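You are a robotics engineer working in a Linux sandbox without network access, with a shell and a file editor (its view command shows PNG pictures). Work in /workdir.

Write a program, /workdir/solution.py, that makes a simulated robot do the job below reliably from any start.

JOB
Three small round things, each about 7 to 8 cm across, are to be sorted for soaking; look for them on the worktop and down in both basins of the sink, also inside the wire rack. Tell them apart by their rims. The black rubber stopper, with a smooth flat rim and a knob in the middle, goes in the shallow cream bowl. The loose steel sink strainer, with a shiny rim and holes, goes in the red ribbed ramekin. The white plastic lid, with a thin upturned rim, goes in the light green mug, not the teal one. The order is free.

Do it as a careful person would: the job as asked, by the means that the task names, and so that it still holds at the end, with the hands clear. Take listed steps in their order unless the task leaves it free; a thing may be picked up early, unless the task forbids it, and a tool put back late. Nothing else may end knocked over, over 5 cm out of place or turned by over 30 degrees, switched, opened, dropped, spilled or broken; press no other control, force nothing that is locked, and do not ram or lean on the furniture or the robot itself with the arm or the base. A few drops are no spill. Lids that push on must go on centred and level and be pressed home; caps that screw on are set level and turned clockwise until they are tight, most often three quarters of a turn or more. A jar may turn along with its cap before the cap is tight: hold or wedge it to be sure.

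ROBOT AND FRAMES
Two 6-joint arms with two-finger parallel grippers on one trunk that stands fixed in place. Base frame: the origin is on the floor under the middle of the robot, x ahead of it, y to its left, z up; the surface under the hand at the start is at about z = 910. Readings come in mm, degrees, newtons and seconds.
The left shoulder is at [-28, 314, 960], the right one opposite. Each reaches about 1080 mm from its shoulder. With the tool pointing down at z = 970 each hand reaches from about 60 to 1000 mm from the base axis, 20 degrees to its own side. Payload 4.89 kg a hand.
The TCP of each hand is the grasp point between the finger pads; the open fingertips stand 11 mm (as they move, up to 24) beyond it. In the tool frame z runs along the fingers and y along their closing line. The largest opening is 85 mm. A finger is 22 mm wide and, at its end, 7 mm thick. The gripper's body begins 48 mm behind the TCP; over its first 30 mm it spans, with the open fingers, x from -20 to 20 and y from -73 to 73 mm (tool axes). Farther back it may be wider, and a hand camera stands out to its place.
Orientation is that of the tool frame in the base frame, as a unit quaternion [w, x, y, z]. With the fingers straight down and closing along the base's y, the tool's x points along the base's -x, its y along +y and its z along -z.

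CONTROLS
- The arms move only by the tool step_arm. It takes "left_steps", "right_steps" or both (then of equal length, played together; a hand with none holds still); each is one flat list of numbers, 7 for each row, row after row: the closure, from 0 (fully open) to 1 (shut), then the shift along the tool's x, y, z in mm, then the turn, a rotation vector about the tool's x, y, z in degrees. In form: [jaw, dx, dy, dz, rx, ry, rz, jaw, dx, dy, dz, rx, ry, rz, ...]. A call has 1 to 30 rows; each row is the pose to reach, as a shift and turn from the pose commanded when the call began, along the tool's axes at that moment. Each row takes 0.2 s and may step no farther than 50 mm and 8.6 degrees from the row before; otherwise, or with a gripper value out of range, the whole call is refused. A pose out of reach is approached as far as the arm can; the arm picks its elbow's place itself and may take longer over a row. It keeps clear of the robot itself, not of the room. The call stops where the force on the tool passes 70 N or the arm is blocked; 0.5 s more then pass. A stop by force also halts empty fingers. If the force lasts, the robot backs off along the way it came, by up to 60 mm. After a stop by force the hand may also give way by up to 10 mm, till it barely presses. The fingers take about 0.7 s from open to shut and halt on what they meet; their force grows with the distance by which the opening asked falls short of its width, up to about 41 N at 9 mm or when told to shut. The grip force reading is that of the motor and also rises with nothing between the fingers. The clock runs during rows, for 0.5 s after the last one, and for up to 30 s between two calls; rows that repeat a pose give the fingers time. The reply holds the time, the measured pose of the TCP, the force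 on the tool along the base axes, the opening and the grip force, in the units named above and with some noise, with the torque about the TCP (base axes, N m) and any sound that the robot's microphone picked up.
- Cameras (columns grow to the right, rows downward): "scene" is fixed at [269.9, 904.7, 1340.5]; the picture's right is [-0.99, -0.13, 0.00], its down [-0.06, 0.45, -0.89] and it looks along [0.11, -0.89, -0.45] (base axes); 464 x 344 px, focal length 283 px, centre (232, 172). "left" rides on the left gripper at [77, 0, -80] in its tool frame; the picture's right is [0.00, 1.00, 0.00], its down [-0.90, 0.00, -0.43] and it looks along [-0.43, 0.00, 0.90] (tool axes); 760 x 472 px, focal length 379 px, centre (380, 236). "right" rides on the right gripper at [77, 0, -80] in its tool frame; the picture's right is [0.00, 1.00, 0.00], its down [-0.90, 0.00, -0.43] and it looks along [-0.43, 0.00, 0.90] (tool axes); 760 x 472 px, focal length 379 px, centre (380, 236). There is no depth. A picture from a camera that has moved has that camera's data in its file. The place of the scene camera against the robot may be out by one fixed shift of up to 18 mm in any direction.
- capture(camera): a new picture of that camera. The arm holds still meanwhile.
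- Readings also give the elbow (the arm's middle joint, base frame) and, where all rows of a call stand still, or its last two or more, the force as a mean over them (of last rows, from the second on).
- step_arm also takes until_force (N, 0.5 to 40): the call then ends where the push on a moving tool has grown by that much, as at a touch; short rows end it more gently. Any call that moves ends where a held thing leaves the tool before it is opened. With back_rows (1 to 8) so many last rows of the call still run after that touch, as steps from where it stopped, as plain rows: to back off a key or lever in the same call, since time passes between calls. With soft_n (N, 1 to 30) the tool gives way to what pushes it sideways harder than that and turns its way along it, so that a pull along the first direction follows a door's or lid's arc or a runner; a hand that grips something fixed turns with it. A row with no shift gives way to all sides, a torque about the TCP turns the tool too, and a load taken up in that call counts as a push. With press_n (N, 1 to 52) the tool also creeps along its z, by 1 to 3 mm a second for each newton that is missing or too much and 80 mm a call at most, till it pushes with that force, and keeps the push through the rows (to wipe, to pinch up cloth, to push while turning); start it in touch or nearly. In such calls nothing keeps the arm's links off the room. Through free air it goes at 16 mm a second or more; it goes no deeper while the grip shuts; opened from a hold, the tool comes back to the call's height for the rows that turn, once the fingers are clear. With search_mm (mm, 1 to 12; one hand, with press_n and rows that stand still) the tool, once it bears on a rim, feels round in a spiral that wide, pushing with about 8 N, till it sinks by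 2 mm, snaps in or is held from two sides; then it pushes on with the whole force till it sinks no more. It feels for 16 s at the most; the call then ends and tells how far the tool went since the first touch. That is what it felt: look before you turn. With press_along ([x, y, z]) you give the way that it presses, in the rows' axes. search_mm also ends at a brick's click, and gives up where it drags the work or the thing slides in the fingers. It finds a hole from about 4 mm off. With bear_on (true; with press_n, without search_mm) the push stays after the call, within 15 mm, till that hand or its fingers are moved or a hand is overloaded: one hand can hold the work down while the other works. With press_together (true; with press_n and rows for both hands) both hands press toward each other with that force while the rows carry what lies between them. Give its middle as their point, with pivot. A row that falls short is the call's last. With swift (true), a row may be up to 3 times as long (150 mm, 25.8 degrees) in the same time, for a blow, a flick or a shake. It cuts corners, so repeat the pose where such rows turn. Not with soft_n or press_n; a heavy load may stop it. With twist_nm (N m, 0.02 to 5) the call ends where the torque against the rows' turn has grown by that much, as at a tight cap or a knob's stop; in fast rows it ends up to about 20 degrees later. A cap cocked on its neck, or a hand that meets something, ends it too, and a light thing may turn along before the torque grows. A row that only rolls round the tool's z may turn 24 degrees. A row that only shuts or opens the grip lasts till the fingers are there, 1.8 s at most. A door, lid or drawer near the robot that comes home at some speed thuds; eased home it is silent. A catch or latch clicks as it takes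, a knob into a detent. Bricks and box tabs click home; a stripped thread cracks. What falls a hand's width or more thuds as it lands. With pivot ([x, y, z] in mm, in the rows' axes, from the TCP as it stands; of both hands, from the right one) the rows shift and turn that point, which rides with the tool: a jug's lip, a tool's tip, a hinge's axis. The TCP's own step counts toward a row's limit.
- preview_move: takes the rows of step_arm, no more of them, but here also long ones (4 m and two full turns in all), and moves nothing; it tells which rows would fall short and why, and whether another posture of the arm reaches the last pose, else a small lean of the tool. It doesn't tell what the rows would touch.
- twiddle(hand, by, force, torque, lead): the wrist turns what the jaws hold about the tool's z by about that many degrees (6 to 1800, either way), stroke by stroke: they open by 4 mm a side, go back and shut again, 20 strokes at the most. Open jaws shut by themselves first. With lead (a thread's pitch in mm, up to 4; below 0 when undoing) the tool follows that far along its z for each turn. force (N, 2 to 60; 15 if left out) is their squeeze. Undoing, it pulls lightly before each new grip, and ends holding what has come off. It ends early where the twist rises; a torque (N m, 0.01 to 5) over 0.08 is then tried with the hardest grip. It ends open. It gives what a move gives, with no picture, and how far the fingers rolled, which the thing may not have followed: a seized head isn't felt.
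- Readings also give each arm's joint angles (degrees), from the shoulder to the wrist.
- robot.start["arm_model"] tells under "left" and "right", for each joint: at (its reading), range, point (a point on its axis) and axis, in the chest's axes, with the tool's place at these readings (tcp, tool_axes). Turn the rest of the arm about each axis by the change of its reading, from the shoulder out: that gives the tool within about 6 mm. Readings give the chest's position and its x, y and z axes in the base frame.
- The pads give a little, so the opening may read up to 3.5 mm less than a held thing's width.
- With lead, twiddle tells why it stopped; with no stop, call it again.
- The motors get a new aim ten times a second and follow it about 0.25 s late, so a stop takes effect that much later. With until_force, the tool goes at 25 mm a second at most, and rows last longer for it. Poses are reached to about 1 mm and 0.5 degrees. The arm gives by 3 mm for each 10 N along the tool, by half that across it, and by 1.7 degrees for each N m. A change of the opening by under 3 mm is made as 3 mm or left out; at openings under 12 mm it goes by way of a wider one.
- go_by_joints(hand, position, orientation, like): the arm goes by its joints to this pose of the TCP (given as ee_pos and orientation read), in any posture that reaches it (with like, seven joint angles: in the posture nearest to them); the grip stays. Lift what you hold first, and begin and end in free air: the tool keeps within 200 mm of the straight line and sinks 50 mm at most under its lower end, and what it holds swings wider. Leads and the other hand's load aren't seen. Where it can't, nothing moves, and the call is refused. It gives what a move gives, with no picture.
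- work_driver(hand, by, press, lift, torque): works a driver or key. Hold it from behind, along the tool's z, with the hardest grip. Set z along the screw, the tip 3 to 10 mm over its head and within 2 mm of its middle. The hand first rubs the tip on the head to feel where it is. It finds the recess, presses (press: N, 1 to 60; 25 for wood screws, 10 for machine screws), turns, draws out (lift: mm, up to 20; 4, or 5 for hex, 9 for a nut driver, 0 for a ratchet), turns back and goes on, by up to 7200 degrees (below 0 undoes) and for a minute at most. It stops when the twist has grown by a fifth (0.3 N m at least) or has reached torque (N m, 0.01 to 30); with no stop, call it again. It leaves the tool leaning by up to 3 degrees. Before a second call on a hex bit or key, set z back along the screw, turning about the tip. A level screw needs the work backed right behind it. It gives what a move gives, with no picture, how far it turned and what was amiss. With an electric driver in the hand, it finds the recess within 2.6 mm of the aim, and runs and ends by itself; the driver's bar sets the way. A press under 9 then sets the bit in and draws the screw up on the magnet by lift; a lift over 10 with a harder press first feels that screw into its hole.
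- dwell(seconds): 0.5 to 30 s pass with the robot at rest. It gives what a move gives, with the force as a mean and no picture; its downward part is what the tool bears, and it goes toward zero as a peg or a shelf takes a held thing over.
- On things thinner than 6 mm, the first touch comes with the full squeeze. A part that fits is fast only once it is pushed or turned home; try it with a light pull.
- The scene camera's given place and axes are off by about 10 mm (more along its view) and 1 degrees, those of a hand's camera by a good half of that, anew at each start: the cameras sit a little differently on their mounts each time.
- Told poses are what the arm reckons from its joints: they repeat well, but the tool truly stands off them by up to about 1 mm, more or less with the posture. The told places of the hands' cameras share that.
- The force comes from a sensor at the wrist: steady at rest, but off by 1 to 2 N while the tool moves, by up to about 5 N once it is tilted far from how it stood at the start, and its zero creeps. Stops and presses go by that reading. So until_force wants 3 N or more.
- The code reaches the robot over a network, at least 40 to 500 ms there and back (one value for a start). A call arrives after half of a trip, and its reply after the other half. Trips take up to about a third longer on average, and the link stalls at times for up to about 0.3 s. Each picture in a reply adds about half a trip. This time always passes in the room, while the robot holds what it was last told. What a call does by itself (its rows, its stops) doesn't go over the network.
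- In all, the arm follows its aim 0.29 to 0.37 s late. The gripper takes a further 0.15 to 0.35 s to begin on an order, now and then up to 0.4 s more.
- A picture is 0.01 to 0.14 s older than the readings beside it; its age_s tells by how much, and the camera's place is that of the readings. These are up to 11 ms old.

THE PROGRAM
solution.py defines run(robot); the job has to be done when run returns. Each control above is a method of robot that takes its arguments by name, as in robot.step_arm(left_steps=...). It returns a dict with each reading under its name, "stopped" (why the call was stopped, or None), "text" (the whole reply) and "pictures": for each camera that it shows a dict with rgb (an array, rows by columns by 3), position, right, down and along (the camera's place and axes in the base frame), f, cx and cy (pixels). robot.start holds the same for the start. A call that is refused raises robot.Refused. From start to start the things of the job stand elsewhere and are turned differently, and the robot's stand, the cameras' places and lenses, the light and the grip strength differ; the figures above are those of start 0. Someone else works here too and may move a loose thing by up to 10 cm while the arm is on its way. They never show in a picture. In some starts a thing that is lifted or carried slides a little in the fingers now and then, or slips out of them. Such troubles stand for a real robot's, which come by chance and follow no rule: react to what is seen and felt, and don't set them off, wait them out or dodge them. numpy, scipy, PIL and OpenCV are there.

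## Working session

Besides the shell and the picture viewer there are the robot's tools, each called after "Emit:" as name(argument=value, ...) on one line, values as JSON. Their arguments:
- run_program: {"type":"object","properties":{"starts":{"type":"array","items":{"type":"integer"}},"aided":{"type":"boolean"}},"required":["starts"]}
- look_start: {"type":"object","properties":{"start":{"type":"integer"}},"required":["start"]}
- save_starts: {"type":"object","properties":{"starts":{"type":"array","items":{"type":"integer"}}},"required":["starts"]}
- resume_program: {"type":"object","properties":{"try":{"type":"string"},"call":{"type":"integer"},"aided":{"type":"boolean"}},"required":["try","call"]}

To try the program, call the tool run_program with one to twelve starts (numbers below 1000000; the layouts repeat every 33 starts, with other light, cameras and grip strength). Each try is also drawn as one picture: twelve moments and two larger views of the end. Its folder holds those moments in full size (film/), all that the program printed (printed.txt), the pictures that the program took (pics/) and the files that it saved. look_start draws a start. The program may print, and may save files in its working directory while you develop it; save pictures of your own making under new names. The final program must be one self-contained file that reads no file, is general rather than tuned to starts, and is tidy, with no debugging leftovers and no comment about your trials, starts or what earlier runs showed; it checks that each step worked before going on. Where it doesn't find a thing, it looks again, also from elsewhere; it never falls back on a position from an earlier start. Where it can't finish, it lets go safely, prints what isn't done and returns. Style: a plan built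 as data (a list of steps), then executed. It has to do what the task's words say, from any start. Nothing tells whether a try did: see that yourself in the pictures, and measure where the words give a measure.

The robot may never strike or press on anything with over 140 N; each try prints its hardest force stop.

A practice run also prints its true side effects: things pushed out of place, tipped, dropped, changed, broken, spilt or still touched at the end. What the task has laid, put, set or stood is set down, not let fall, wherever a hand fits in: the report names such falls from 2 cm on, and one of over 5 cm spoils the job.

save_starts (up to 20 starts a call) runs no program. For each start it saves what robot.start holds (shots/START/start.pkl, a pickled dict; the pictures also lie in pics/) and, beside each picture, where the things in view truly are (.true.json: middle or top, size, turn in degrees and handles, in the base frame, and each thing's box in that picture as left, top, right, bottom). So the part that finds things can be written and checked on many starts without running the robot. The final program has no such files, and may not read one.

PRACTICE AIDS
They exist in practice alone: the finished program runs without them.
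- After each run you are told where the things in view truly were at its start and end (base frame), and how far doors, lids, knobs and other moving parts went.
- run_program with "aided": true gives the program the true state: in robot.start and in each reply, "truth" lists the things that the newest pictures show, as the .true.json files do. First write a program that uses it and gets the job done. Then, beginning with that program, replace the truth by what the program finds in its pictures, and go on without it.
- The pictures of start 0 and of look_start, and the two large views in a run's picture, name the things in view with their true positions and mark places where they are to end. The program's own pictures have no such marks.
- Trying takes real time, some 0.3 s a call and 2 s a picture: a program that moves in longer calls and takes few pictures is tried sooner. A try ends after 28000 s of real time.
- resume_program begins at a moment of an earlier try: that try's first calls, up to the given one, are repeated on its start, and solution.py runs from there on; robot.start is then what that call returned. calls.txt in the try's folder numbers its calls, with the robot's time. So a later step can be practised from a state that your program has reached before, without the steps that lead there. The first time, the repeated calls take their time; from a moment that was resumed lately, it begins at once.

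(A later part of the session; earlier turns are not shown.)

```bash
cd /workdir && sed -n 328,398p src/p1*.py; cat src/p3*.py
```

```text
            free = np.minimum(free, np.min(capsule_distance(hand[:, big], *capsule) - balls[big, 3], 1))
        # The shoulder's housing dips below the worktop. It moves little, so it needs less room.
        for point in (self.base + 1.3 * (shoulder - self.base), shoulder + 0.2 * (elbow - shoulder)):
            free = np.minimum(free, 4 * (room.furniture_distance(point) - 62))
        return free


# ---------------------------------------------------------------- what the arms must not touch

def outside_rack(local):
    """How far places in the sink's frame lie outside the rack's rim."""
    u, v = (abs(local[..., i] - RACK_MIDDLE[i]) - RACK_HALF[i] for i in (0, 1))
    return np.maximum(np.maximum(u, v), (u + v + 38) / np.sqrt(2))


class Room:
    """The kitchen as far as it is known: the sink's place, the things seen, the rack's load."""
    CELL, GRID_CORNER, GRID_SHAPE = 4.0, np.array([0.0, -390.0, 650.0]), (116, 98, 60)

    def __init__(self, arms):
        self.arms = arms
        self.places = {}        # thing or dish -> its foot
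        self.margin = WIDE_MARGIN
        self.rack_load = None   # distance to what lies in the rack, on a grid
        self.handle_way = None  # the level direction in which the mug's handle stands out
        self.set_sink((0, 0, 0))

    def without(self, thing, arms=False):
        """The same room with a thing taken out, and with the arms out of each other's way."""
        room = copy.copy(self)
        room.places = {item: foot for item, foot in self.places.items() if item is not thing}
        room.arms = [] if arms else self.arms
        return room

    def set_sink(self, pose):
        self.sink = np.array(pose, float)
        self.origin, self.axes = np.array([pose[0], pose[1], 0.0]), turn_z(pose[2])

    def to_sink(self, points):
        return (points - self.origin) @ self.axes

    def to_base(self, points):
        return np.asarray(points, float) @ self.axes.T + self.origin

    def zone_floor(self, point):
        """The height of what a thing at this place stands on."""
        a, b, _ = self.to_sink(point)
        if not (0 < a < SINK_LENGTH and abs(b) < SINK_HALF_WIDTH):
            return WORKTOP
        return BASIN_FLOOR if b > 0 else RACK_FLOOR

    def handle_distance(self, dish, offsets):
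        """The distance to a dish's handle, which counts as all round unless its side is known."""
        out = norm(offsets[..., :2]) - dish.radius
        ring = corner_distance(np.maximum(-4 - out, out - dish.handle), offsets[..., 2] - dish.height + 10)
        if self.handle_way is None:
            return ring
        along = np.maximum(offsets @ self.handle_way, 0)[..., None] * self.handle_way
        return np.maximum(ring, norm((offsets - along)[..., :2]) - 10)

    def way_from_under(self, thing):
        """The level shift that brings a thing out from under the rims and handles next to it."""
        shift = np.zeros(3)
        for dish, foot in self.places.items():
            away = (self.places[thing] - foot) * (1 - UP)
            if isinstance(dish, Dish) and norm(away) > 0.8 * dish.radius:
                reach = dish.radius + dish.handle * (self.handle_distance(dish, away) < thing.radius)
                shift += away * max((reach + thing.radius + 6) / norm(away) - 1, 0)
        return shift

    def kept_out(self, point):
# ---------------------------------------------------------------- finding round things

RED, YELLOW, GREEN = (1, -1.6, 0.6), (0, 1, -1), (-0.5, 1, -0.5)


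def ramp(value, low, high):
    return np.clip((value - low) / (high - low), 0, 1)


def in_sight(room, view, local):
    """Which points, in the sink's frame, are near enough and not hidden by the worktop or a dish."""
    eye, top = room.to_sink(view.camera()[0]), local[..., 2].max()
    seen = norm(local - eye) < 750

    def crossing(z):
        return local + (z - local[..., 2:]) / (eye[2] - local[..., 2:]) * (eye - local)

    for z in (WORKTOP, WORKTOP_UNDERSIDE):
        if top < WORKTOP_UNDERSIDE and eye[2] > z:
            a, b, _ = np.moveaxis(crossing(z), -1, 0)
            seen &= (a > 0) & (a < SINK_LENGTH) & (abs(b) < SINK_HALF_WIDTH)
    for dish, foot in room.places.items():
        mouth = room.to_sink(foot) + dish.height * UP
        if isinstance(dish, Dish) and WORKTOP <= top < mouth[2] - 8:
            seen &= norm(crossing(mouth[2]) - mouth) > dish.radius + 4
    return seen


def levels(view, room, local):
    """The log of the colours at a grid of points, with the worktop's as zero; and which are seen."""
    colour, seen = view.sample(room.to_base(local))
    return np.log((colour + 8) / (view.arm.white + 8)), seen & in_sight(room, view, local)


def edges(level):
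    """The strength and twice the direction of the edge at each cell, as one complex number."""
    down, across = np.gradient(blur(level, 0.8), axis=(0, 1))
    return (dot(down, down) - dot(across, across) + 2j * dot(down, across)) / 3


class Place:
    """What a view shows in level rings round a place where a round thing may stand."""

    def __init__(self, view, room, foot):
        self.view, self.room, self.foot = view, room, foot

    def rings(self, inner, outer, z, count=96):
        radii = np.arange(inner, outer + 0.5)[:, None, None]
        return levels(self.view, self.room, self.room.to_sink(self.foot) + radii * circle(1, count) + z * UP)

    def shades(self, inner, outer, z):
        level, seen = self.rings(inner, outer, z)
        return level[seen] if seen.any() else np.full((1, 3), np.nan)

    def grey(self, inner, outer, z, percent=50):
        return np.percentile(self.shades(inner, outer, z).mean(1), percent)

    def tint(self, weights, inner, outer, z, percent=50):
        return np.percentile(self.shades(inner, outer, z) @ weights, percent)

    def colourful(self, inner, outer, z):
        return np.ptp(np.median(self.shades(inner, outer, z), 0))

    def edge_band(self, inner, outer, z):
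        level, seen = self.rings(inner - 2, outer + 2, z, int(np.pi * (inner + outer)))
        return edges(level)[2:-2][seen[2:-2]]

    def roundness(self, inner, outer, z, faint):
        """1 where edges in a band run round the place, -1 where they run out from it."""
        edge = self.edge_band(inner, outer, z)
        return np.sum(edge.real / (abs(edge) + faint ** 2)) / max(len(edge), 1)

    def roughness(self, inner, outer, z, percent):
        return np.percentile(np.sqrt(abs(np.append(self.edge_band(inner, outer, z), 0))), percent)

    def spokes(self, count, inner, outer, z):
        """How much of the shading round a band repeats so many times."""
        level, seen = self.rings(inner, outer, z, 8 * count)
        grey = level.mean(-1)
        detail = np.clip(grey - ndimage.uniform_filter1d(grey, 8, mode="wrap"), -0.2, 0.2) * seen
        waves = (detail * np.exp(0.25j * np.pi * np.arange(8 * count))).reshape(len(grey), 8, -1)
        return abs(waves.sum((0, 2))).sum() / (abs(detail).sum() + 0.01 * seen.size)


def is_lid(place):
    """A plain white disc, without the worktop's speckles; in the shade, a shadow may cross it."""
    grey, round_about = place.grey(0, 24, 7), place.grey(36, 46, 0)
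    white = max(ramp(grey, -0.7, -0.45), ramp(grey, -1.6, -1.2) * ramp(grey - round_about, 0.4, 0.8))
    rough = place.roughness(4, 22, 7, 90) * np.exp(grey)
    plain = max(ramp(rough, 0.035, 0.018), 0.8 * ramp(rough, 0.12, 0.06) * ramp(grey - round_about, 0.1, 0.25))
    return white * plain * ramp(grey - round_about, -0.03, 0.06) * ramp(place.colourful(0, 24, 7), 0.3, 0.18)


def may_be_drain(place, within=16):
    """On the basin's floor, and either at the drain's place or within a bright ring."""
    a, b, z = place.room.to_sink(place.foot)
    ringed = place.grey(45, 53, 0) > place.grey(59, 67, 0) + 0.2
    return z < RACK_FLOOR - 1 and (ringed or np.hypot(a - DRAIN[0], b - DRAIN[1]) < within)


def is_stopper(place):
    """A black disc with a smooth rim and nothing shiny; only its knob tells it from the drain."""
    grey, round_about = place.grey(22, 38, 6), place.grey(45, 53, 0)
    black = ramp(grey, -1.0, -1.4) * ramp(grey - round_about, -0.1, -0.35)
    black *= ramp(place.tint(GREEN, 28, 38, 6), 0.27, 0.18) * ramp(place.colourful(0, 36, 6), 0.7, 0.45)
    matt = ramp(max(place.grey(24, 36, 6, 85), place.grey(0, 5, 26, 75)) - grey, 1.1, 0.75)
    knob = place.roundness(18, 20, 24, 0.02)
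    return black * matt * (ramp(knob, 0.38, 0.5) if may_be_drain(place) else 0.6 + 0.4 * ramp(knob, 0.05, 0.3))


def is_upturned_stopper(place):
    """A plain dark disc."""
    grey = place.grey(10, 37, 24)
    dark = ramp(grey, -0.7, -1.1) * ramp(grey - place.grey(45, 53, 24), -0.1, -0.35)
    plain = ramp(place.roughness(6, 35, 24, 95) * np.exp(grey), 0.025, 0.014)
    return dark * plain * ramp(place.colourful(0, 36, 24), 0.7, 0.45) * (not may_be_drain(place, 35))


def is_strainer(place):
    """A ring of slots round a dark floor with a shiny pin."""
    slots = ramp(max(place.spokes(16, 26, 31, 9), place.spokes(16, 29, 34, 13)), 0.24, 0.4)
    pin = ramp(place.grey(0, 5, 28, 75) - place.grey(9, 17, 8, 70), 0.3, 0.8)
    return slots * pin * ramp(place.tint(RED, 20, 38, 15, 75), 0.6, 0.3)


def is_bowl(place):
    """Cream right up to its rim."""
    cream = ramp(place.tint(YELLOW, 55, 82, 42) - place.tint(YELLOW, 94, 104, 42, 30), 0.03, 0.08)
    return cream * ramp(place.grey(55, 82, 42, 25), -1.2, -0.8)


def is_ramekin(place):
    """Red at its rim and not within."""
    rim, within = place.tint(RED, 42, 47, 45, 92), place.tint(RED, 30, 38, 45, 90)
    return ramp(rim, 0.15, 0.35) * ramp(within, 0.65, 0.4)


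def is_mug(place):
    """Green inside; in teal, blue is as strong as green."""
    green = min(place.tint((-1, 1, 0), 32, 40, 89, 25), 2 * place.tint(YELLOW, 32, 40, 89, 25))
    return ramp(green, 0.05, 0.25)


@dataclass(frozen=True)
class Sign:
    """How an item is known: by a round rim, and by a test of what lies within it."""
    radius: float
    rise: float
    faint: float       # edges weaker than this hardly count
    test: object
    least: float       # the score that it takes to be sure


SIGNS = {LID: Sign(31, 7, 0.008, is_lid, 0.45), STOPPER: Sign(41, 6, 0.02, is_stopper, 0.42),
         STRAINER: Sign(40, 23, 0.03, is_strainer, 0.33), BOWL: Sign(88, 42, 0.008, is_bowl, 0.35),
         RAMEKIN: Sign(44, 45, 0.02, is_ramekin, 0.3), MUG: Sign(41.5, 89, 0.015, is_mug, 0.36),
         UPTURNED_STOPPER: Sign(40.5, 23, 0.02, is_upturned_stopper, 0.42)}
ZONES = {WORKTOP: ((WORKTOP_FRONT, 600), (-1250, 700)),
         BASIN_FLOOR: ((40, SINK_LENGTH - 40), (40, SINK_HALF_WIDTH - 40)),
         RACK_FLOOR: ((40, SINK_LENGTH - 40), (40 - SINK_HALF_WIDTH, -40))}
# The dishes out of which the fingers can take a thing.
OPEN_DISHES = {LID: [BOWL], STOPPER: [BOWL], STRAINER: [BOWL, RAMEKIN]}


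def visible_part(view, room, floor, a_range, b_range):
    """The ranges cut down to what the view shows of a floor; None if it shows none of it."""
    local = level_grid(a_range, b_range, floor + 20, 10)
    if not local.size:
        return None
    seen = view.sample(room.to_base(local))[1] & in_sight(room, view, local)
    places = local[seen & ((worktop_inset(local) > 0) == (floor >= WORKTOP))]
    return [(column.min() - 10, column.max() + 10) for column in places.T[:2]] if len(places) else None


def rims(sign, view, room, floor, a_range, b_range, count=12):
    """The places on a floor that best show a rim of the sign's size, each with its score."""
    pad = int(sign.radius) + 3
    local = level_grid(*np.add([a_range, b_range], [-pad, pad]), floor + sign.rise, 1)
    level, seen = levels(view, room, local)
    edge = edges(level)
    edge *= seen / (abs(edge) / 2 + blur(abs(edge), 3) + sign.faint ** 2)
    offset = np.add.outer(np.arange(-pad, pad + 1), 1j * np.arange(-pad, pad + 1))
    ring = ramp(abs(abs(offset) - sign.radius), 2, 1)
    ring = ring / ring.sum() * np.exp(2j * np.angle(offset))
    fit = slide(edge.real, ring.real) + slide(edge.imag, ring.imag)
    fit = (fit / np.sqrt(np.maximum(slide(seen, abs(ring)), 0.4)))[pad:-pad, pad:-pad]
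    for _ in range(count):
        score, cell = fit.max(), peak(fit)
        if score < 0.15:
            return
        foot = np.array([a_range[0] + cell[0], b_range[0] + cell[1], floor])
        cv2.circle(fit, (round(cell[1]), round(cell[0])), 12, 0, -1)
        if (worktop_inset(foot) > 0) == (floor >= WORKTOP):
            yield score, room.to_base(foot)


def zones(item, room):
    """Where an item may stand: floors with their ranges, and the room that may hide it there."""
    for floor, ranges in ZONES.items():
        if isinstance(item, Thing) or floor == WORKTOP:
            yield floor, ranges, room.without(item)
    for dish in OPEN_DISHES.get(item, []):
        if dish in room.places:
            play = dish.radius - item.radius + 5
            ranges = [(middle - play, middle + play) for middle in room.to_sink(room.places[dish])[:2]]
            yield WORKTOP + dish.seat_z, ranges, room.without(dish)


def detect(item, view, whole_room, near=None, within=0):
    """The best score for the item in a view, and its foot.

    With near, only places round it count, and that place itself is believed more readily.
    """
    best = 0.0, None
    for floor, ranges, room in zones(item, whole_room):
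        if near is not None:
            ranges = [(max(low, middle - within), min(high, middle + within))
                      for (low, high), middle in zip(ranges, room.to_sink(near))]
        ranges = visible_part(view, room, floor, *ranges)
        for score, foot in rims(SIGNS[item], view, room, floor, *ranges) if ranges else []:
            if near is not None and norm(foot - near) < 10:
                score *= 1.7
            if score > best[0] and not room.kept_out(foot + 10 * UP):
                score *= np.nan_to_num(SIGNS[item].test(Place(view, room, foot)))
                best = max(best, (score, foot), key=lambda found: found[0])
    return best


def is_turned_over(item, view, room):
    """Whether a close view of a thing looks much more like its other side."""
    if item not in TURNED_OVER:
        return False
    own, other = (detect(form, view, room, room.places[item], 15)[0] for form in (item, TURNED_OVER[item]))
    return other > max(1.6 * own, 0.8)


def spot_handle(view, room):
    """The direction of the mug's green handle in a view from above; None unless it is clear."""
    foot, ways = room.places[MUG], circle(1, 120)
    loop = circle(22, 16)[[-2, -1, 0, 1, 2, 3], None] + [55, 50, 0]    # outward and upward
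    offsets = loop[..., :1] * ways + loop[..., 1:2] * UP
    level, seen = levels(view, room.without(MUG), room.to_sink(foot + offsets))
    rays = view.camera()[0] - foot - offsets
    low, high = (offsets + rays * (z - offsets[..., 2:]) / rays[..., 2:] - z * UP for z in (0, MUG.height))
    seen &= capsule_distance(np.zeros(3), low, high, MUG.radius + 3) > 0    # not in line with the mug itself
    green = np.mean(seen * ramp(level @ GREEN, 0.08, 0.2), 0)
    way = green @ ways
    return way / norm(way) if green.max() > 0.45 and norm(way) > 0.9 * green.sum() else None


def worktop_colour(views, room):
    local = level_grid((WORKTOP_FRONT + 15, 400), (-1000, -400), WORKTOP, 5)
    samples = [view.sample(room.to_base(local)) for view in views]
    return np.median(np.vstack([colour[seen] for colour, seen in samples]), 0)


def is_bare(spot, views):
    """Whether the views that show a spot on the worktop show nothing but worktop round it."""
    grid = level_grid((-60, 61), (-60, 61), 0, 2)
    disc, plain = norm(grid) < 52, []
    for view in views:
        colour, seen = view.sample(spot + grid)
        if seen[disc].all():
            plain.append(np.ptp(np.log(blur(colour, 3)[disc] + 8), axis=0).max() < 0.22)
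    return bool(plain) and np.mean(plain) > 0.5


# The least contrast of a thing in its dish, over the middle of the floor or along one streak
# (as when it stands on edge). The lid is pale on a dark floor, the others are dark.
CONTRASTS = {LID: (0.8, 1.45), STOPPER: (-1.5, -1.5), UPTURNED_STOPPER: (-1.5, -1.5), STRAINER: (-1.1, -1.1)}


def inside_contrast(thing, dish, view, room):
    """How clearly a dish's floor shows the thing's shade; 1 or more is a yes."""
    middle, reach = room.to_sink(room.places[dish]), dish.radius - 6
    grid = level_grid((-reach, reach), (-reach, reach), 15, 1)
    level, seen = levels(view, room.without(dish), middle + grid)
    eye, out = room.to_sink(view.camera()[0]) - middle, norm(grid[..., :2])
    mouth = grid + (eye - grid) * (dish.height - 15) / (eye[2] - 15)
    seen &= (norm(mouth[..., :2]) < reach) & (out < reach)
    if not seen[out < 24].any():
        return 0.0
    for_patch, for_streak = np.abs(CONTRASTS[thing])
    shade = blur(level.mean(-1), 1.5) * np.sign(CONTRASTS[thing][0])
    shade -= np.percentile(shade[seen], 4)
    floor = np.where(seen & (out < reach - 6), shade, 0).astype(np.float32)
    ends = np.rint(20 + circle(19, 24)[:, :2]).astype(int).tolist()
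    lines = [cv2.line(np.zeros((41, 41), np.uint8), ends[i], ends[i + 12], 1) for i in range(12)]
    streak = max(cv2.erode(floor, line, borderValue=0).max() for line in lines)
    return max(np.percentile(shade[seen & (out < 24)], 30) / for_patch, streak / for_streak)


def carve_rack(views, room, skip):
    """A distance grid of the rack's load: cells that look coloured or bright from all sides."""
    local = Room.GRID_CORNER + Room.CELL * np.moveaxis(np.indices(Room.GRID_SHAPE), 0, -1)
    local = local.reshape(Room.GRID_SHAPE[0], -1, 3)
    tallest = RACK_TOP + np.clip(80 + 0.75 * outside_rack(local), 5, 80)    # tall things lean on the rim
    solid = (local[..., 2] < tallest) & (room.furniture_distance(room.to_base(local)) > 8)
    for foot in skip:
        solid &= norm(local[..., :2] - room.to_sink(foot)[:2]) > 46
    floor = level_grid((60, 400), (-330, -50), RACK_FLOOR, 4)
    for view in views:
        colour, seen = view.sample(room.to_base(floor))
        if np.mean(seen & in_sight(room, view, floor)) < 0.6:
            continue
        grey = colour[seen & (colour.max(-1) < np.percentile(colour[seen].max(-1), 60))].mean(0)
        level = np.log((blur(view.rgb.astype(np.float32), 1) + 12) / (grey + 12))
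        full = (np.ptp(level, axis=-1) > 0.5) | (level.min(-1) > 1.0)
        full = ndimage.binary_opening(ndimage.binary_closing(full), iterations=2)
        empty = (~full & (view.unhidden() > 0)).astype(np.uint8)
        empty[:4] = empty[-4:] = empty[:, :4] = empty[:, -4:] = 0
        pixels = view.project(room.to_base(local)).astype(np.float32)
        looked_through = cv2.remap(empty, pixels, None, cv2.INTER_NEAREST) > 0
        solid &= ~(looked_through & in_sight(room, view, local))
    solid = ndimage.binary_opening(solid.reshape(Room.GRID_SHAPE))
    outside, inside = ndimage.distance_transform_edt(~solid), ndimage.distance_transform_edt(solid)
    return Room.CELL * np.where(solid, 0.5 - inside, outside - 0.5)
```

```bash
cd /workdir && cat src/p4*.py src/p5*.py
```

```text
# ---------------------------------------------------------------- choosing how to reach

@dataclass
class Reach:
    """A tool pose at a thing or a dish, and the straight way out from it."""
    cost: float
    tcp: np.ndarray
    axes: np.ndarray
    way_out: np.ndarray


def orientations(side_lean, step=15):
    angles = np.array(list(itertools.product(range(0, 360, step), range(-45, 46, 5),
                                             range(-side_lean, side_lean + 1, 5))), float)
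    return tool_axes(angles)


def lean_of(axes):
    return np.degrees(np.arccos(np.clip(-axes[..., 2, 2], -1, 1)))


def tips_drop(axes, gap):
    """How far the fingertips' lowest corner lies below their middle."""
    return 11 * abs(axes[..., 2, 0]) + (gap / 2 + 7.5) * abs(axes[..., 2, 1])


def grip_tcp(thing, foot, axes):
    """The TCP that has the pads on the thing, with the fingertips just clear of what is below."""
    rise = thing.grip_z - thing.tips_z - tips_drop(axes, thing.opening)
    slope = axes[..., 2, 0]
    across = np.sign(slope) * (np.clip(rise / np.maximum(abs(slope), 1e-6), -11, 11) - 11) / 2
    if thing.off_centre:
        across = np.where(slope > 0.01, -1, 1) * thing.off_centre
    along = finger_reach(thing.width) + (rise - across * slope) / axes[..., 2, 2]
    return foot + thing.grip_z * UP - across[..., None] * axes[..., 0] - along[..., None] * axes[..., 2]


def release_tcp(hold, seat, axes, narrow):
    """The TCP that has the held thing on its seat, or the fingertips just over a narrow mouth."""
    thing, upright = hold.thing, axes @ hold.axes[:, 2]
    tcp = seat + thing.height / 2 * (UP - upright) - axes @ hold.foot
    if narrow:
        tips = finger_reach(thing.width) * -axes[..., 2, 2] + tips_drop(axes, thing.width)
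        tcp[..., 2] = seat[2] + tips + 2
    return tcp


def reach_costs(arm, room, tcp, axes, way_out, gap, hold=None):
    """A cost for each pose with its way out: upright and roomy is best; inf if it can't be."""
    shares = np.array([0, 0.15, 0.3, 0.5, 0.75, 1])
    way = tcp[:, None] + shares[:, None] * way_out[:, None]
    postures, allowed = arm.solve(way, np.repeat(axes[:, None], len(shares), 1))
    costs = np.full(len(tcp), np.inf)
    usable = np.flatnonzero(allowed.all(1) & (np.ptp(postures[..., 5], axis=1) < 1))
    usable = usable[arm.clearance(postures[usable, 0], room, gap) > -3]
    for part in np.array_split(usable, len(usable) // 100 + 1) if len(usable) else []:
        free = arm.clearance(postures[part].reshape(-1, 6), room, gap).reshape(len(part), -1)
        outer = arm.clearance(postures[part, -1], room, gap, hold)
        least, pose = free.min(1), np.degrees(postures[part, 0])
        cost = (lean_of(axes[part]) + 5 * np.maximum(12 - least, 0) + np.maximum(25 - outer, 0)
                + 0.04 * abs(pose[:, 5]) + 0.5 * np.maximum(25 - (pose[:, 2] - pose[:, 1]), 0))
        costs[part] = np.where((least > -3) & (outer > 3), cost, np.inf)
    return costs


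def grip_options(arm, room, thing, foot, axes):
    tcp = grip_tcp(thing, foot, axes)
    way_out = -axes[..., 2] * (90 if foot[2] > WORKTOP - 20 else 140)
    costs = reach_costs(arm, room, tcp, axes, way_out, thing.opening)
    for missed_tcp, missed_axes in arm.misses:
        costs += 40 * (norm(tcp - missed_tcp) < 15) * (np.sum(axes * missed_axes, (1, 2)) > 2.75)
    return costs, tcp, way_out


def release_costs(arm, room, thing, seat, narrow, axes):
    """For each way to grip, the cost of the best release at the seat that it allows."""
    tcp = grip_tcp(thing, seat, axes)
    costs = reach_costs(arm, room, tcp + 2 * narrow * UP, axes, 90 * UP + 0 * tcp, thing.opening)
    usable = np.isfinite(costs)
    if not usable.any():
        return costs
    off_level = np.degrees(np.arccos(np.clip(axes[:, 2] @ axes[usable, 2].T, -1, 1)))
    return np.where(off_level <= thing.slack, costs[usable] + 0.8 * off_level, np.inf).min(1)


def plan_grip(arm, room, thing, foot, seat, narrow, keep=None):
    """The best grip that also lets the thing be put on the seat; keep is a favoured one."""
    axes = orientations(thing.side_lean)
    costs, tcp, way_out = grip_options(arm, room, thing, foot, axes)
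    if np.isfinite(costs).any():
        costs = costs + release_costs(arm, room, thing, seat, narrow, axes)
    favour = 0 if keep is None else 8 * np.all(abs(axes - keep) < 1e-6, (1, 2))
    best = np.argmin(costs - favour)
    return Reach(costs[best], tcp[best], axes[best], way_out[best])


def plan_release(arm, room, seat, narrow):
    """The best pose in which to let go of the held thing."""
    hold = arm.hold
    axes = np.concatenate([orientations(hold.thing.side_lean), arm.axes[None]])
    off_level = np.degrees(np.arccos(np.clip(axes[:, 2] @ hold.axes[:, 2], -1, 1)))
    axes, off_level = (values[off_level <= hold.thing.slack] for values in (axes, off_level))
    tcp = release_tcp(hold, seat, axes, narrow)
    costs = reach_costs(arm, room, tcp, axes, 90 * UP + 0 * tcp, hold.thing.opening, hold)
    spin = np.degrees(abs(arm.solve(tcp, axes)[0][:, 5] - arm.posture[5]))
    costs = costs + 1.5 * off_level + 0.08 * spin
    best = np.argmin(costs)
    if costs[best] == np.inf:
        raise NoWay(f"the {arm.name} hand cannot put the {hold.thing.name} there")
    return Reach(costs[best], tcp[best], axes[best], 90 * UP)


def fall_risk(room, feet):
    """How bad it would be if a held thing slipped out over each of these places."""
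    local = room.to_sink(feet)
    over_basin = (local[..., 0] > 0) & (local[..., 1] > 30)
    risk = ramp(worktop_inset(local), 65, 20) * np.where(over_basin, 0.3, 1)
    for item, foot in room.places.items():
        risk = np.maximum(risk, 0.6 * ramp(norm((feet - foot)[..., :2]) - item.radius, 45, 0))
    return risk + 0.12


def carry_vias(arm, goal, room):
    """Postures on the way to the goal that keep a held thing over bare worktop where they can."""
    _, tcp, axes = arm.chain(np.array([arm.posture, goal]))
    start, end = tcp + axes @ arm.hold.foot

    def within_reach(feet):
        share = norm(feet - start) / (norm(feet - start) + norm(feet - end) + 1e-6)
        between = arm.posture + share[:, None] * (goal - arm.posture)
        axes = arm.chain(between)[2]
        postures, usable = arm.solve(feet - axes @ arm.hold.foot, axes)
        usable &= abs(postures - between)[:, 5] < np.pi / 2
        usable &= arm.clearance(postures, room, arm.gap, arm.hold) > room.margin
        return feet[usable], postures[usable]

    stops = np.vstack([start, within_reach(room.to_base(CARRY_SPOTS))[0], end])
    legs = np.linspace(stops[:, None] + 0 * stops, stops + 0 * stops[:, None], 30)
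    lengths = norm(legs[-1] - legs[0])
    costs = fall_risk(room, legs).mean(0) * lengths + 15 * (lengths > 0)
    first, second = np.unravel_index(np.argmin(costs[0, :, None] + costs + costs[:, -1]), costs.shape)
    way = stops[[0, first, second, -1]]
    feet = [np.linspace(a, b, int(np.ceil(norm(b - a) / 160)), endpoint=False) for a, b in zip(way, way[1:])]
    feet = np.vstack(feet)[1:]
    feet = feet[feet[:, 2] > WORKTOP]
    return within_reach(feet)[1] if len(feet) else []


def plan_route(arm, goal, room):
    """Postures that lead to the goal; with a load, by the safer way round if that is free."""
    if arm.hold:
        stops = [arm.posture, *carry_vias(arm, goal, room), goal]
        with contextlib.suppress(NoWay):
            return [via for a, b in zip(stops, stops[1:]) for via in find_route(arm, a, b, room)]
    return find_route(arm, arm.posture, goal, room)


def look_postures(arm, room, target, distance, slant, spin):
    """Postures that show the target above the fingers, best first.

    The view should run along slant (sink frame, per mm of descent), the hand be spun by spin.
    """
    angles = itertools.product(range(0, 360, 15), range(-40, 41, 8), range(-24, 25, 8))
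    axes = np.repeat(tool_axes(list(angles)), 3, 0)
    farther = np.tile([0, 0.2, 0.45], len(axes) // 3)
    ray = axes @ [-0.27, 0, 0.963]
    eye = target - ray * (distance * (1 + farther))[:, None]
    postures, allowed = arm.solve(eye - axes @ [77, 0, -80], axes)
    wanted = room.axes @ [slant[0], slant[1], -1]
    costs = np.degrees(np.arccos(np.clip(ray @ wanted / norm(wanted), -1, 1)))
    costs += 40 * farther + 0.15 * lean_of(axes)
    if spin is None:
        costs += 0.04 * np.degrees(abs(postures[:, 5] - arm.posture[5]) + abs(postures[:, 5]))
    else:
        costs += 0.4 * abs(np.degrees(postures[:, 5]) - spin)
    shares = np.linspace(0, 0.75, 12)[:, None]
    sight = room.furniture_distance(eye[:, None] + shares * (target - eye)[:, None])
    allowed &= np.all(sight > 40 * shares[:, 0], 1)
    order = [i for i in np.argsort(costs) if allowed[i]]
    for first in range(0, len(order), 100):
        some = postures[order[first:first + 100]]
        yield from some[arm.clearance(some, room, arm.gap, arm.hold) > room.margin + 10]


# ---------------------------------------------------------------- moving and looking

class Body:
    """Moves the arms, works the fingers and takes pictures."""
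    ROW_MM, ROW_DEGREES, CALL_ROWS = 35.0, 5.5, 28

    def __init__(self, robot):
        self.robot = robot
        self.arms = {name: Arm(name, robot.start) for name in ("right", "left")}
        self.room = Room(list(self.arms.values()))

    def play(self, arm, poses, **options):
        """Go through tool poses, one a row; tell why the arm was stopped, if it was."""
        for first in range(0, len(poses), self.CALL_ROWS):
            part, rows = poses[first:first + self.CALL_ROWS], []
            for tcp, axes in part + part[-1:] * 2:
                turn = Rotation.from_matrix(arm.axes.T @ axes).as_rotvec(degrees=True)
                rows += [arm.closure, *((tcp - arm.tcp) @ arm.axes), *turn]
            reply = self.robot.step_arm(**{arm.name + "_steps": list(map(float, rows))}, **options)
            arm.read(reply)
            if arm.hold and (arm.gap < arm.hold.thing.squeeze + 3 or "left the tool" in str(reply["stopped"])):
                thing, foot = arm.hold.thing, arm.tcp + arm.axes @ arm.hold.foot
                arm.hold = None
                raise Lost(thing, foot, "slipped out of the fingers")
            if reply["stopped"]:
                return reply["stopped"]
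        return None

    def go_straight(self, arm, tcp, axes=None, row_mm=ROW_MM, **options):
        turn = np.zeros(3) if axes is None else Rotation.from_matrix(arm.axes.T @ axes).as_rotvec()
        count = int(max(norm(tcp - arm.tcp) / row_mm, np.degrees(norm(turn)) / self.ROW_DEGREES)) + 1
        poses = [(arm.tcp + t * (tcp - arm.tcp), arm.axes @ Rotation.from_rotvec(t * turn).as_matrix())
                 for t in np.arange(1, count + 1) / count]
        return self.play(arm, poses, **options)

    def feel_towards(self, arm, tcp, axes=None, force=5.0):
        """Go slowly to a place or to the first touch; True if it touched."""
        return bool(self.go_straight(arm, tcp, axes, 5.0, until_force=force))

    def go_round(self, arm, goal):
        """Go to a posture by a free way."""
        start = arm.posture
        poses = [arm.chain(start)[1:]]
        for via in plan_route(arm, goal, self.room):
            _, tcp, axes = arm.chain(np.linspace(start, via, 40))
            turns = Rotation.from_matrix(np.swapaxes(axes[:-1], 1, 2) @ axes[1:]).magnitude()
            rows = 39 * max(norm(np.diff(tcp, axis=0)).max() / self.ROW_MM,
                            np.degrees(turns.max()) / self.ROW_DEGREES)
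            poses += zip(*arm.chain(np.linspace(start, via, int(np.ceil(rows)) + 1)[1:])[1:])
            start = via
        stopped = self.play(arm, poses)
        if stopped:
            reached = int(np.argmin([norm(tcp - arm.tcp) for tcp, _ in poses]))
            self.go_straight(arm, *poses[max(reached - 2, 0)])
            raise Blocked(f"the {arm.name} arm met something: {stopped}")
        if norm(arm.tcp - poses[-1][0]) > 10:
            raise NoWay(f"the {arm.name} arm fell short")

    def go_to(self, arm, tcp, axes):
        self.go_round(arm, arm.solve(tcp, axes)[0])

    def set_gap(self, arm, gap):
        arm.closure = float(np.clip(1 - gap / 85, 0, 1))
        arm.read(self.robot.step_arm(**{arm.name + "_steps": [arm.closure, 0, 0, 0, 0, 0, 0] * 3}))

    def park(self, arm):
        """Fold an arm up at its own side, high over everything."""
        rests = np.radians([[arm.side * bearing, -28, 55, 90, 0, 0] for bearing in range(50, -21, -10)])
        rest = rests[np.argmax(arm.clearance(rests, self.room, arm.gap) > self.room.margin + 10)]
        if norm((arm.posture - rest) * Arm.TRAVEL) > 30:
            self.go_round(arm, rest)

    def make_way_for(self, arm):
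        for other in self.arms.values():
            if other is not arm:
                self.park(other)

    def look(self, arm):
        return View(self.robot.capture(camera=arm.name)["pictures"][arm.name], arm)

    def look_at(self, arm, target, distance, slant=(0, 0), spin=None):
        """A view of a place, as nearly in the way asked for as the arm can get."""
        postures = look_postures(arm, self.room, target, distance, slant, spin)
        for posture in itertools.islice(postures, 0, 12, 3):
            try:
                self.go_round(arm, posture)
            except NoWay:
                continue
            return self.look(arm)
        raise NoWay(f"the {arm.name} camera cannot get a view of that place")
```

```bash
cd /workdir && cat src/p6*.py; cat cand.py; cat build.sh
```

```text
# ---------------------------------------------------------------- the job

class Sorter(Body):
    """Carries out the steps of the plan."""

    def __init__(self, robot):
        super().__init__(robot)
        self.survey_views = []
        self.last_seen = {}     # thing or dish -> where it was before it went missing
        self.hints = []         # (score, thing or dish, foot) of what looked somewhat like it
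        self.sorted = {}        # thing -> the dish in which it has been seen

    # -- getting to know the room

    def find_sink(self):
        """Place the sink roughly from the first pictures."""
        pictures = self.robot.start["pictures"]
        self.room.set_sink(spot_sink([View(pictures[name], self.arms.get(name)) for name in pictures]))

    def take_views(self, arm, sights):
        for target, distance, slant, spin in sights:
            try:
                yield self.look_at(arm, self.room.to_base(target), distance, slant, spin)
            except NoWay as trouble:
                print(trouble)

    def calibrate(self, hand, sights):
        """Find how a hand's camera sits on its mount, and how it shows the worktop's colour."""
        arm, views = self.arms[hand], []
        self.make_way_for(arm)
        for view in self.take_views(arm, sights):
            views.append(view)
            if len(views) >= 4 and fit_mount(arm, views, self.room):
                break
        else:
            print(f"the {hand} camera's views do not agree well")
        if views:
            arm.white = worktop_colour(views, self.room)
        self.survey_views += views

    def place_sink(self, margin):
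        """Place the sink anew from all the views so far."""
        self.room.set_sink(fit_sink(self.survey_views, self.room.sink))
        self.room.margin = margin

    def survey(self, hand, sights):
        arm = self.arms[hand]
        self.make_way_for(arm)
        self.survey_views += self.take_views(arm, sights)

    def map_room(self, items):
        """Note where the survey shows the things and dishes, and what else fills the rack."""
        for item in items:
            self.spot(item, self.survey_views)
        in_rack = [foot for foot in self.room.places.values() if foot[2] == RACK_FLOOR]
        self.room.rack_load = carve_rack(self.survey_views, self.room, in_rack)

    def spot(self, item, views, near=None, within=0):
        """Note the item's place if one of the views shows it."""
        score, foot = max((detect(item, view, self.room, near, within) for view in views),
                          key=lambda found: found[0], default=(0, None))
        if score >= SIGNS[item].least:
            self.room.places[item] = foot
        elif score >= 0.5 * SIGNS[item].least:
            self.hints.append((score, item, foot))
        return score >= SIGNS[item].least

    def arms_by_nearness(self, point):
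        return sorted(self.arms.values(), key=lambda arm: norm(arm.base - point))

    def look_for(self, item, sights, rank=0):
        """Look through the sights with the nearer arm (rank 0) or the other, till the item shows."""
        for sight in sights:
            if isinstance(item, Thing) or sight[0][2] == WORKTOP:
                arm = self.arms_by_nearness(self.room.to_base(sight[0]))[rank]
                self.make_way_for(arm)
                if self.spot(item, self.take_views(arm, [sight])):
                    return True
        return False

    def sights_round(self, place):
        below = (*self.room.to_sink(place)[:2], self.room.zone_floor(place))
        return [(below, 380, (0, 0), None), (below, 330, (0.2, -0.3), None)]

    def hinted_sights(self, item):
        """Close sights of the places that looked most like the item."""
        for _ in range(3):
            hints = [hint for hint in self.hints if hint[1] is item]
            if hints:
                foot = max(hints, key=lambda hint: hint[0])[2]
                yield (*self.room.to_sink(foot)[:2], self.room.zone_floor(foot)), 210, (0, 0), None
                self.hints = [hint for hint in self.hints if hint[1] is not item or norm(hint[2] - foot) > 30]

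    def search(self, item):
        """Look for a thing or dish: round where it last was, then everywhere, with either arm."""
        nearby = self.sights_round(self.last_seen[item]) if item in self.last_seen else []
        middle = (nearby + SEARCH_SIGHTS)[0][0]
        everywhere = sorted(SEARCH_SIGHTS, key=lambda sight: norm(np.subtract(sight[0], middle)))
        for rank, sights in itertools.product((0, 1), (nearby, everywhere[:4], everywhere[4:])):
            if self.look_for(item, sights, rank) or self.look_for(item, self.hinted_sights(item)):
                return
        raise Hopeless(f"the {item.name} is nowhere to be seen")

    def look_again(self, arm, item, within=125):
        """Measure an item's place anew from where the hand is; tell how far off it was."""
        before, view = self.room.places[item], self.look(arm)
        confirmed = norm(before - self.last_seen.get(item, np.inf * np.ones(3))) < 5    # by another view
        seen = self.spot(item, [view], before, within)
        if is_turned_over(item, view, self.room):
            raise Hopeless(f"the {item.name} has turned over")
        if not (seen or confirmed):
            raise Lost(item, before, "is not where it was")
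        return norm(self.room.places[item] - before)

    # -- choosing the way

    def seat_in(self, dish):
        return self.room.places[dish] + dish.seat_z * UP

    def bare_spots(self, thing):
        """Free places on the worktop, the roomiest first."""
        local = level_grid((WORKTOP_FRONT + 60, 340), (-1050, 600), WORKTOP, 30).reshape(-1, 3)
        spots = self.room.to_base(local)
        space = np.minimum(worktop_inset(local), 130)
        for item, foot in self.room.places.items():
            if item is not thing:
                space = np.minimum(space, norm(spots - foot) - item.radius - item.handle - 25)
        for i in np.argsort(0.05 * norm(spots - self.room.places[thing]) - space):
            if space[i] > thing.radius + 15 and is_bare(spots[i], self.survey_views):
                yield spots[i]

    def choose_leg(self, thing, dish):
        """The arm that takes the thing next, and a spot to leave it on if the dish is too far."""
        room, foot, seat = self.room.without(thing, arms=True), self.room.places[thing], self.seat_in(dish)

        def best_arm(start, end, narrow):
            costs = [plan_grip(arm, room, thing, start, end, narrow).cost for arm in self.arms.values()]
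            return min(costs), list(self.arms.values())[int(np.argmin(costs))]

        cost, arm = best_arm(foot, seat, dish.narrow)
        legs, tried = [(cost, arm, None)], []
        for spot in self.bare_spots(thing):
            if len(tried) > 20 or min(leg[0] for leg in legs) < 70 + 8 * len(tried):
                break
            if all(norm(spot - other) > 80 for other in tried + [foot]):
                tried.append(spot)
                first, arm = best_arm(foot, spot, False)
                if first < np.inf:
                    legs.append((max(first, best_arm(spot, seat, dish.narrow)[0]) + 30, arm, spot))
        cost, arm, spot = min(legs, key=lambda leg: leg[0])
        if cost == np.inf:
            raise Lost(thing, foot, "cannot be reached where it seems to be")
        return arm, spot

    # -- handling

    def take(self, arm, thing, seat, narrow):
        """Grip and lift a thing in a way that lets it be put on the seat."""
        self.set_gap(arm, thing.opening)
        room, axes, shift = self.room.without(thing), None, np.inf
        for _ in range(6):
            reach = plan_grip(arm, room, thing, self.room.places[thing], seat, narrow, axes)
            if reach.cost == np.inf:
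                raise Trouble(f"the {arm.name} hand cannot get at the {thing.name}")
            if shift < 3 and np.allclose(axes, reach.axes):
                break
            axes = reach.axes
            self.go_to(arm, reach.tcp + reach.way_out, axes)
            shift = self.look_again(arm, thing)
        else:
            raise Trouble(f"the {thing.name} shows at a new place each time")
        aside = self.room.way_from_under(thing)
        self.feel_towards(arm, reach.tcp, axes)
        if norm(reach.tcp - arm.tcp) < 12:
            self.set_gap(arm, thing.squeeze)
            if thing.squeeze + 3 < arm.gap < thing.width + 6:
                middle = (self.room.places.pop(thing) + thing.grip_z * UP - arm.tcp) @ arm.axes
                arm.hold = Hold(thing, middle * [1, 0, 1] - thing.grip_z * arm.axes[2], arm.axes.T)
        if not arm.hold:
            arm.misses.append((reach.tcp, axes))
            self.set_gap(arm, thing.opening)
        elif aside.any():
            self.feel_towards(arm, arm.tcp + aside + 3 * UP)
        stopped = self.go_straight(arm, arm.tcp + reach.way_out, None, 12.0)
        if not arm.hold:
            raise Trouble(f"the fingers missed the {thing.name}")
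        if stopped:
            raise Trouble(f"the {thing.name} is caught ({stopped})")

    def let_go(self, arm, reach, leeway=28, narrow=False):
        """Lower the held thing to the touch and open the fingers, if the touch comes where it should."""
        thing = arm.hold.thing
        touched = self.feel_towards(arm, reach.tcp - 14 * UP, reach.axes, 3.5)
        if touched and arm.tcp[2] < reach.tcp[2] + leeway:
            if narrow:
                self.go_straight(arm, np.maximum(arm.tcp + UP, reach.tcp * UP + arm.tcp * (1 - UP)))
            arm.hold = None
            self.set_gap(arm, thing.opening)
        self.go_straight(arm, reach.tcp + reach.way_out, None, 15.0)
        return arm.hold is None

    def put_down(self, arm, spot):
        thing = arm.hold.thing
        reach = plan_release(arm, self.room, spot, False)
        self.go_to(arm, reach.tcp + reach.way_out, reach.axes)
        if not self.let_go(arm, reach):
            raise NoWay(f"something is in the way of the {thing.name}")
        self.room.places[thing] = spot

    def put_in(self, arm, dish):
        """Look at the dish past the held thing until its place is sure, then put the thing in."""
        thing, shift = arm.hold.thing, np.inf
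        for _ in range(8):
            reach = plan_release(arm, self.room, self.seat_in(dish), dish.narrow)
            if shift < 3:
                self.go_to(arm, reach.tcp + reach.way_out, reach.axes)
                if self.let_go(arm, reach, dish.leeway, dish.narrow):
                    self.last_seen.pop(thing, None)
                    return
            self.go_to(arm, reach.tcp + reach.way_out - 40 * reach.axes[:, 0], reach.axes)
            shift = self.look_again(arm, dish)
        raise Trouble(f"the {thing.name} does not settle in the {dish.name}")

    def free_hand(self, arm):
        """Set whatever the hand holds down on the worktop."""
        thing = arm.hold.thing
        self.room.places[thing] = arm.tcp
        spots = list(itertools.islice(self.bare_spots(thing), 60))[::4]
        del self.room.places[thing]
        for spot in spots:
            try:
                return self.put_down(arm, spot)
            except NoWay:
                continue
        raise Trouble(f"there is no place for the {thing.name}")

    def views_into(self, dish):
        """Views of a dish from above, then from other sides; each measures its place anew."""
        for slant in ((0, 0), (0.15, 0.15), (0.15, -0.15)):
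            arm = self.arms_by_nearness(self.room.places[dish])[0]
            self.make_way_for(arm)
            view = self.look_at(arm, self.room.places[dish] + dish.height * UP, 270, slant)
            if not self.spot(dish, [view], self.room.places[dish], 125):
                raise Lost(dish, self.room.places[dish], "is not where it was")
            yield view

    def lies_in(self, thing, dish):
        return any(inside_contrast(thing, dish, view, self.room) >= 1 for view in self.views_into(dish))

    def mind_handle(self, thing):
        """If the thing lies close beside the mug, see on which side the handle is."""
        places, self.room.handle_way = self.room.places, None
        if MUG in places and norm(places[MUG] - places[thing]) < MUG.radius + MUG.handle + thing.radius + 15:
            ways = (spot_handle(view, self.room) for view in self.views_into(MUG))
            self.room.handle_way = next((way for way in ways if way is not None), None)

    def sort(self, thing, dish):
        """Bring a thing into its dish, whichever way up it has fallen, and see that it lies there."""
        forms = [thing, TURNED_OVER[thing], thing] if thing in TURNED_OVER else [thing]
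        for form, following in zip(forms, forms[1:] + [None]):
            try:
                self.persist(form, dish)
                self.last_seen.pop(thing, None)
                self.sorted[thing] = dish
                return
            except Hopeless as trouble:
                place = self.room.places.pop(form, self.last_seen.get(form))
                if following is None or place is None or isinstance(trouble, Blocked):
                    raise
                print(trouble)
                self.last_seen[following] = place

    def persist(self, thing, dish):
        """Try again and again, whatever happens on the way."""
        for _ in range(ATTEMPTS):
            try:
                if self.advance(thing, dish):
                    return
            except Lost as lost:
                print(lost)
                self.room.places.pop(lost.item, None)
                self.last_seen[lost.item] = lost.place
            except Hopeless:
                raise
            except Trouble as trouble:
                print(trouble)
        raise Hopeless(f"the {thing.name} would not go in")

    def advance(self, thing, dish):
        """Take the thing one leg further from whatever state it is in; True once it is in."""
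        carrier = next((arm for arm in self.arms.values() if arm.hold), None)
        if dish not in self.room.places:
            self.search(dish)
            if carrier and carrier.hold.thing is thing:
                self.make_way_for(carrier)
                self.put_in(carrier, dish)
        if carrier and carrier.hold:
            self.free_hand(carrier)
        if thing not in self.room.places:
            astray = thing in self.last_seen
            if not (astray and self.look_for(thing, self.sights_round(self.last_seen[thing]))):
                if self.lies_in(thing, dish):
                    return True
                self.last_seen.setdefault(thing, self.room.places[dish])
                self.search(thing)
        self.mind_handle(thing)
        arm, spot = self.choose_leg(thing, dish)
        self.make_way_for(arm)
        if spot is None:
            self.take(arm, thing, self.seat_in(dish), dish.narrow)
            self.put_in(arm, dish)
        else:
            self.take(arm, thing, spot, False)
            self.put_down(arm, spot)
        return False

    def review(self):
        """Look into every dish once more, and put right what is no longer so."""
        for thing, dish in list(self.sorted.items()):
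            del self.sorted[thing]
            self.sort(thing, dish)

    def clear_hands(self):
        for arm in self.arms.values():
            if arm.hold:
                self.free_hand(arm)
            self.park(arm)


def run(robot):
    sorter = Sorter(robot)
    for step, arguments in PLAN:
        try:
            getattr(sorter, step)(**arguments)
        except (Trouble, robot.Refused) as trouble:
            print(f"{step}: {trouble}")
    for step, arguments in PLAN:
        if step == "sort":
            done = "is in" if arguments["thing"] in sorter.sorted else "is NOT in"
            print(f"the {arguments['thing'].name} {done} the {arguments['dish'].name}")
# all rim candidates in the logged views, labelled; cached per run
from lg import *
import sys,time,os
from multiprocessing import Pool
S=load();cv2.setNumThreads(1);IT={i.name:i for i in S.SIGNS}
def kind(v):return [s for s in v.e['stack'] if s not in('look_at','g','take_views','<genexpr>','spot','look_again')][0]
def dishes(V,room,i):
    F={}
    for v in V[::-1]+V[:i+1]:F.update(v.F)
    room.places={d:F[d.name]*[1,1,0]+[0,0,910] for d in(S.BOWL,S.MUG,S.RAMEKIN) if d.name in F}
def place(V,room,x,p):
    dishes(V,room,x['i']);it=IT[x['item']]
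    return S.Place(V[x['i']],[r for f,_,r in S.zones(it,room) if abs(f-p[2])<.5][0],p)
def one(r):
    f=f'cache/{r}.pkl'
    if os.path.exists(f):return pickle.load(open(f,'rb'))
    V,room,A,D=loadlog(r,S);out=[]
    for v in V[:34]:
        if not v.T:continue
        dishes(V,room,v.index)
        for it in S.SIGNS:
            if v.hold and v.hold.thing is it or isinstance(it,S.Dish) and v.index%3:continue
            t=v.F.get(it.name);odd=t is not None and isinstance(it,S.Thing) and (v.T[it.name].get('tilt',0)%180>15 or it is S.LID and (t[2]>913 or t[2]<900))
            vis=0;C=[]
            for floor,rg,rm in S.zones(it,room):
                if t is not None and not odd and abs(t[2]-floor)<6:
                    ring=t+S.circle(it.radius,24)+[0,0,S.SIGNS[it].rise];vis=(v.sample(ring[None])[1]&S.in_sight(rm,v,room.to_sink(ring[None]))).mean()
                rg=S.visible_part(v,rm,floor,*rg)
                if rg:C+=[c for c in S.rims(S.SIGNS[it],v,rm,floor,*rg) if not room.kept_out(c[1]+[0,0,10])]
            lab_=[0 if t is None else 2 if odd and S.norm((p-t)[:2])<45 else 1 if S.norm(p-t)<12 else 0 for s,p in C]
            out.append(dict(run=r,i=v.index,item=it.name,C=C,lab=lab_,vis=vis,t=t,dist=None if t is None else S.norm(t-v.camera()[0]),kind=kind(v)))
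    pickle.dump(out,open(f,'wb'));return out
def allruns(pre=None):return [x.split('/')[1] for p in (pre or ['009','0[1-9]']) for x in sorted(glob.glob(f'runs/{p}*/log.pkl'))]
if __name__=='__main__':
    os.makedirs('cache',exist_ok=True);t=time.time();R=sum(Pool(2).map(one,allruns(sys.argv[1:]),1),[]);print(time.time()-t,len(R))
#!/bin/bash
cd /workdir; cat src/p*.py > solution.py
case $1 in dev) cat dev/wrap.py >> solution.py; echo "USE_TRUTH = False; DROPS = ${2:-None}" >> solution.py;; esac
python3 -m py_compile solution.py
```

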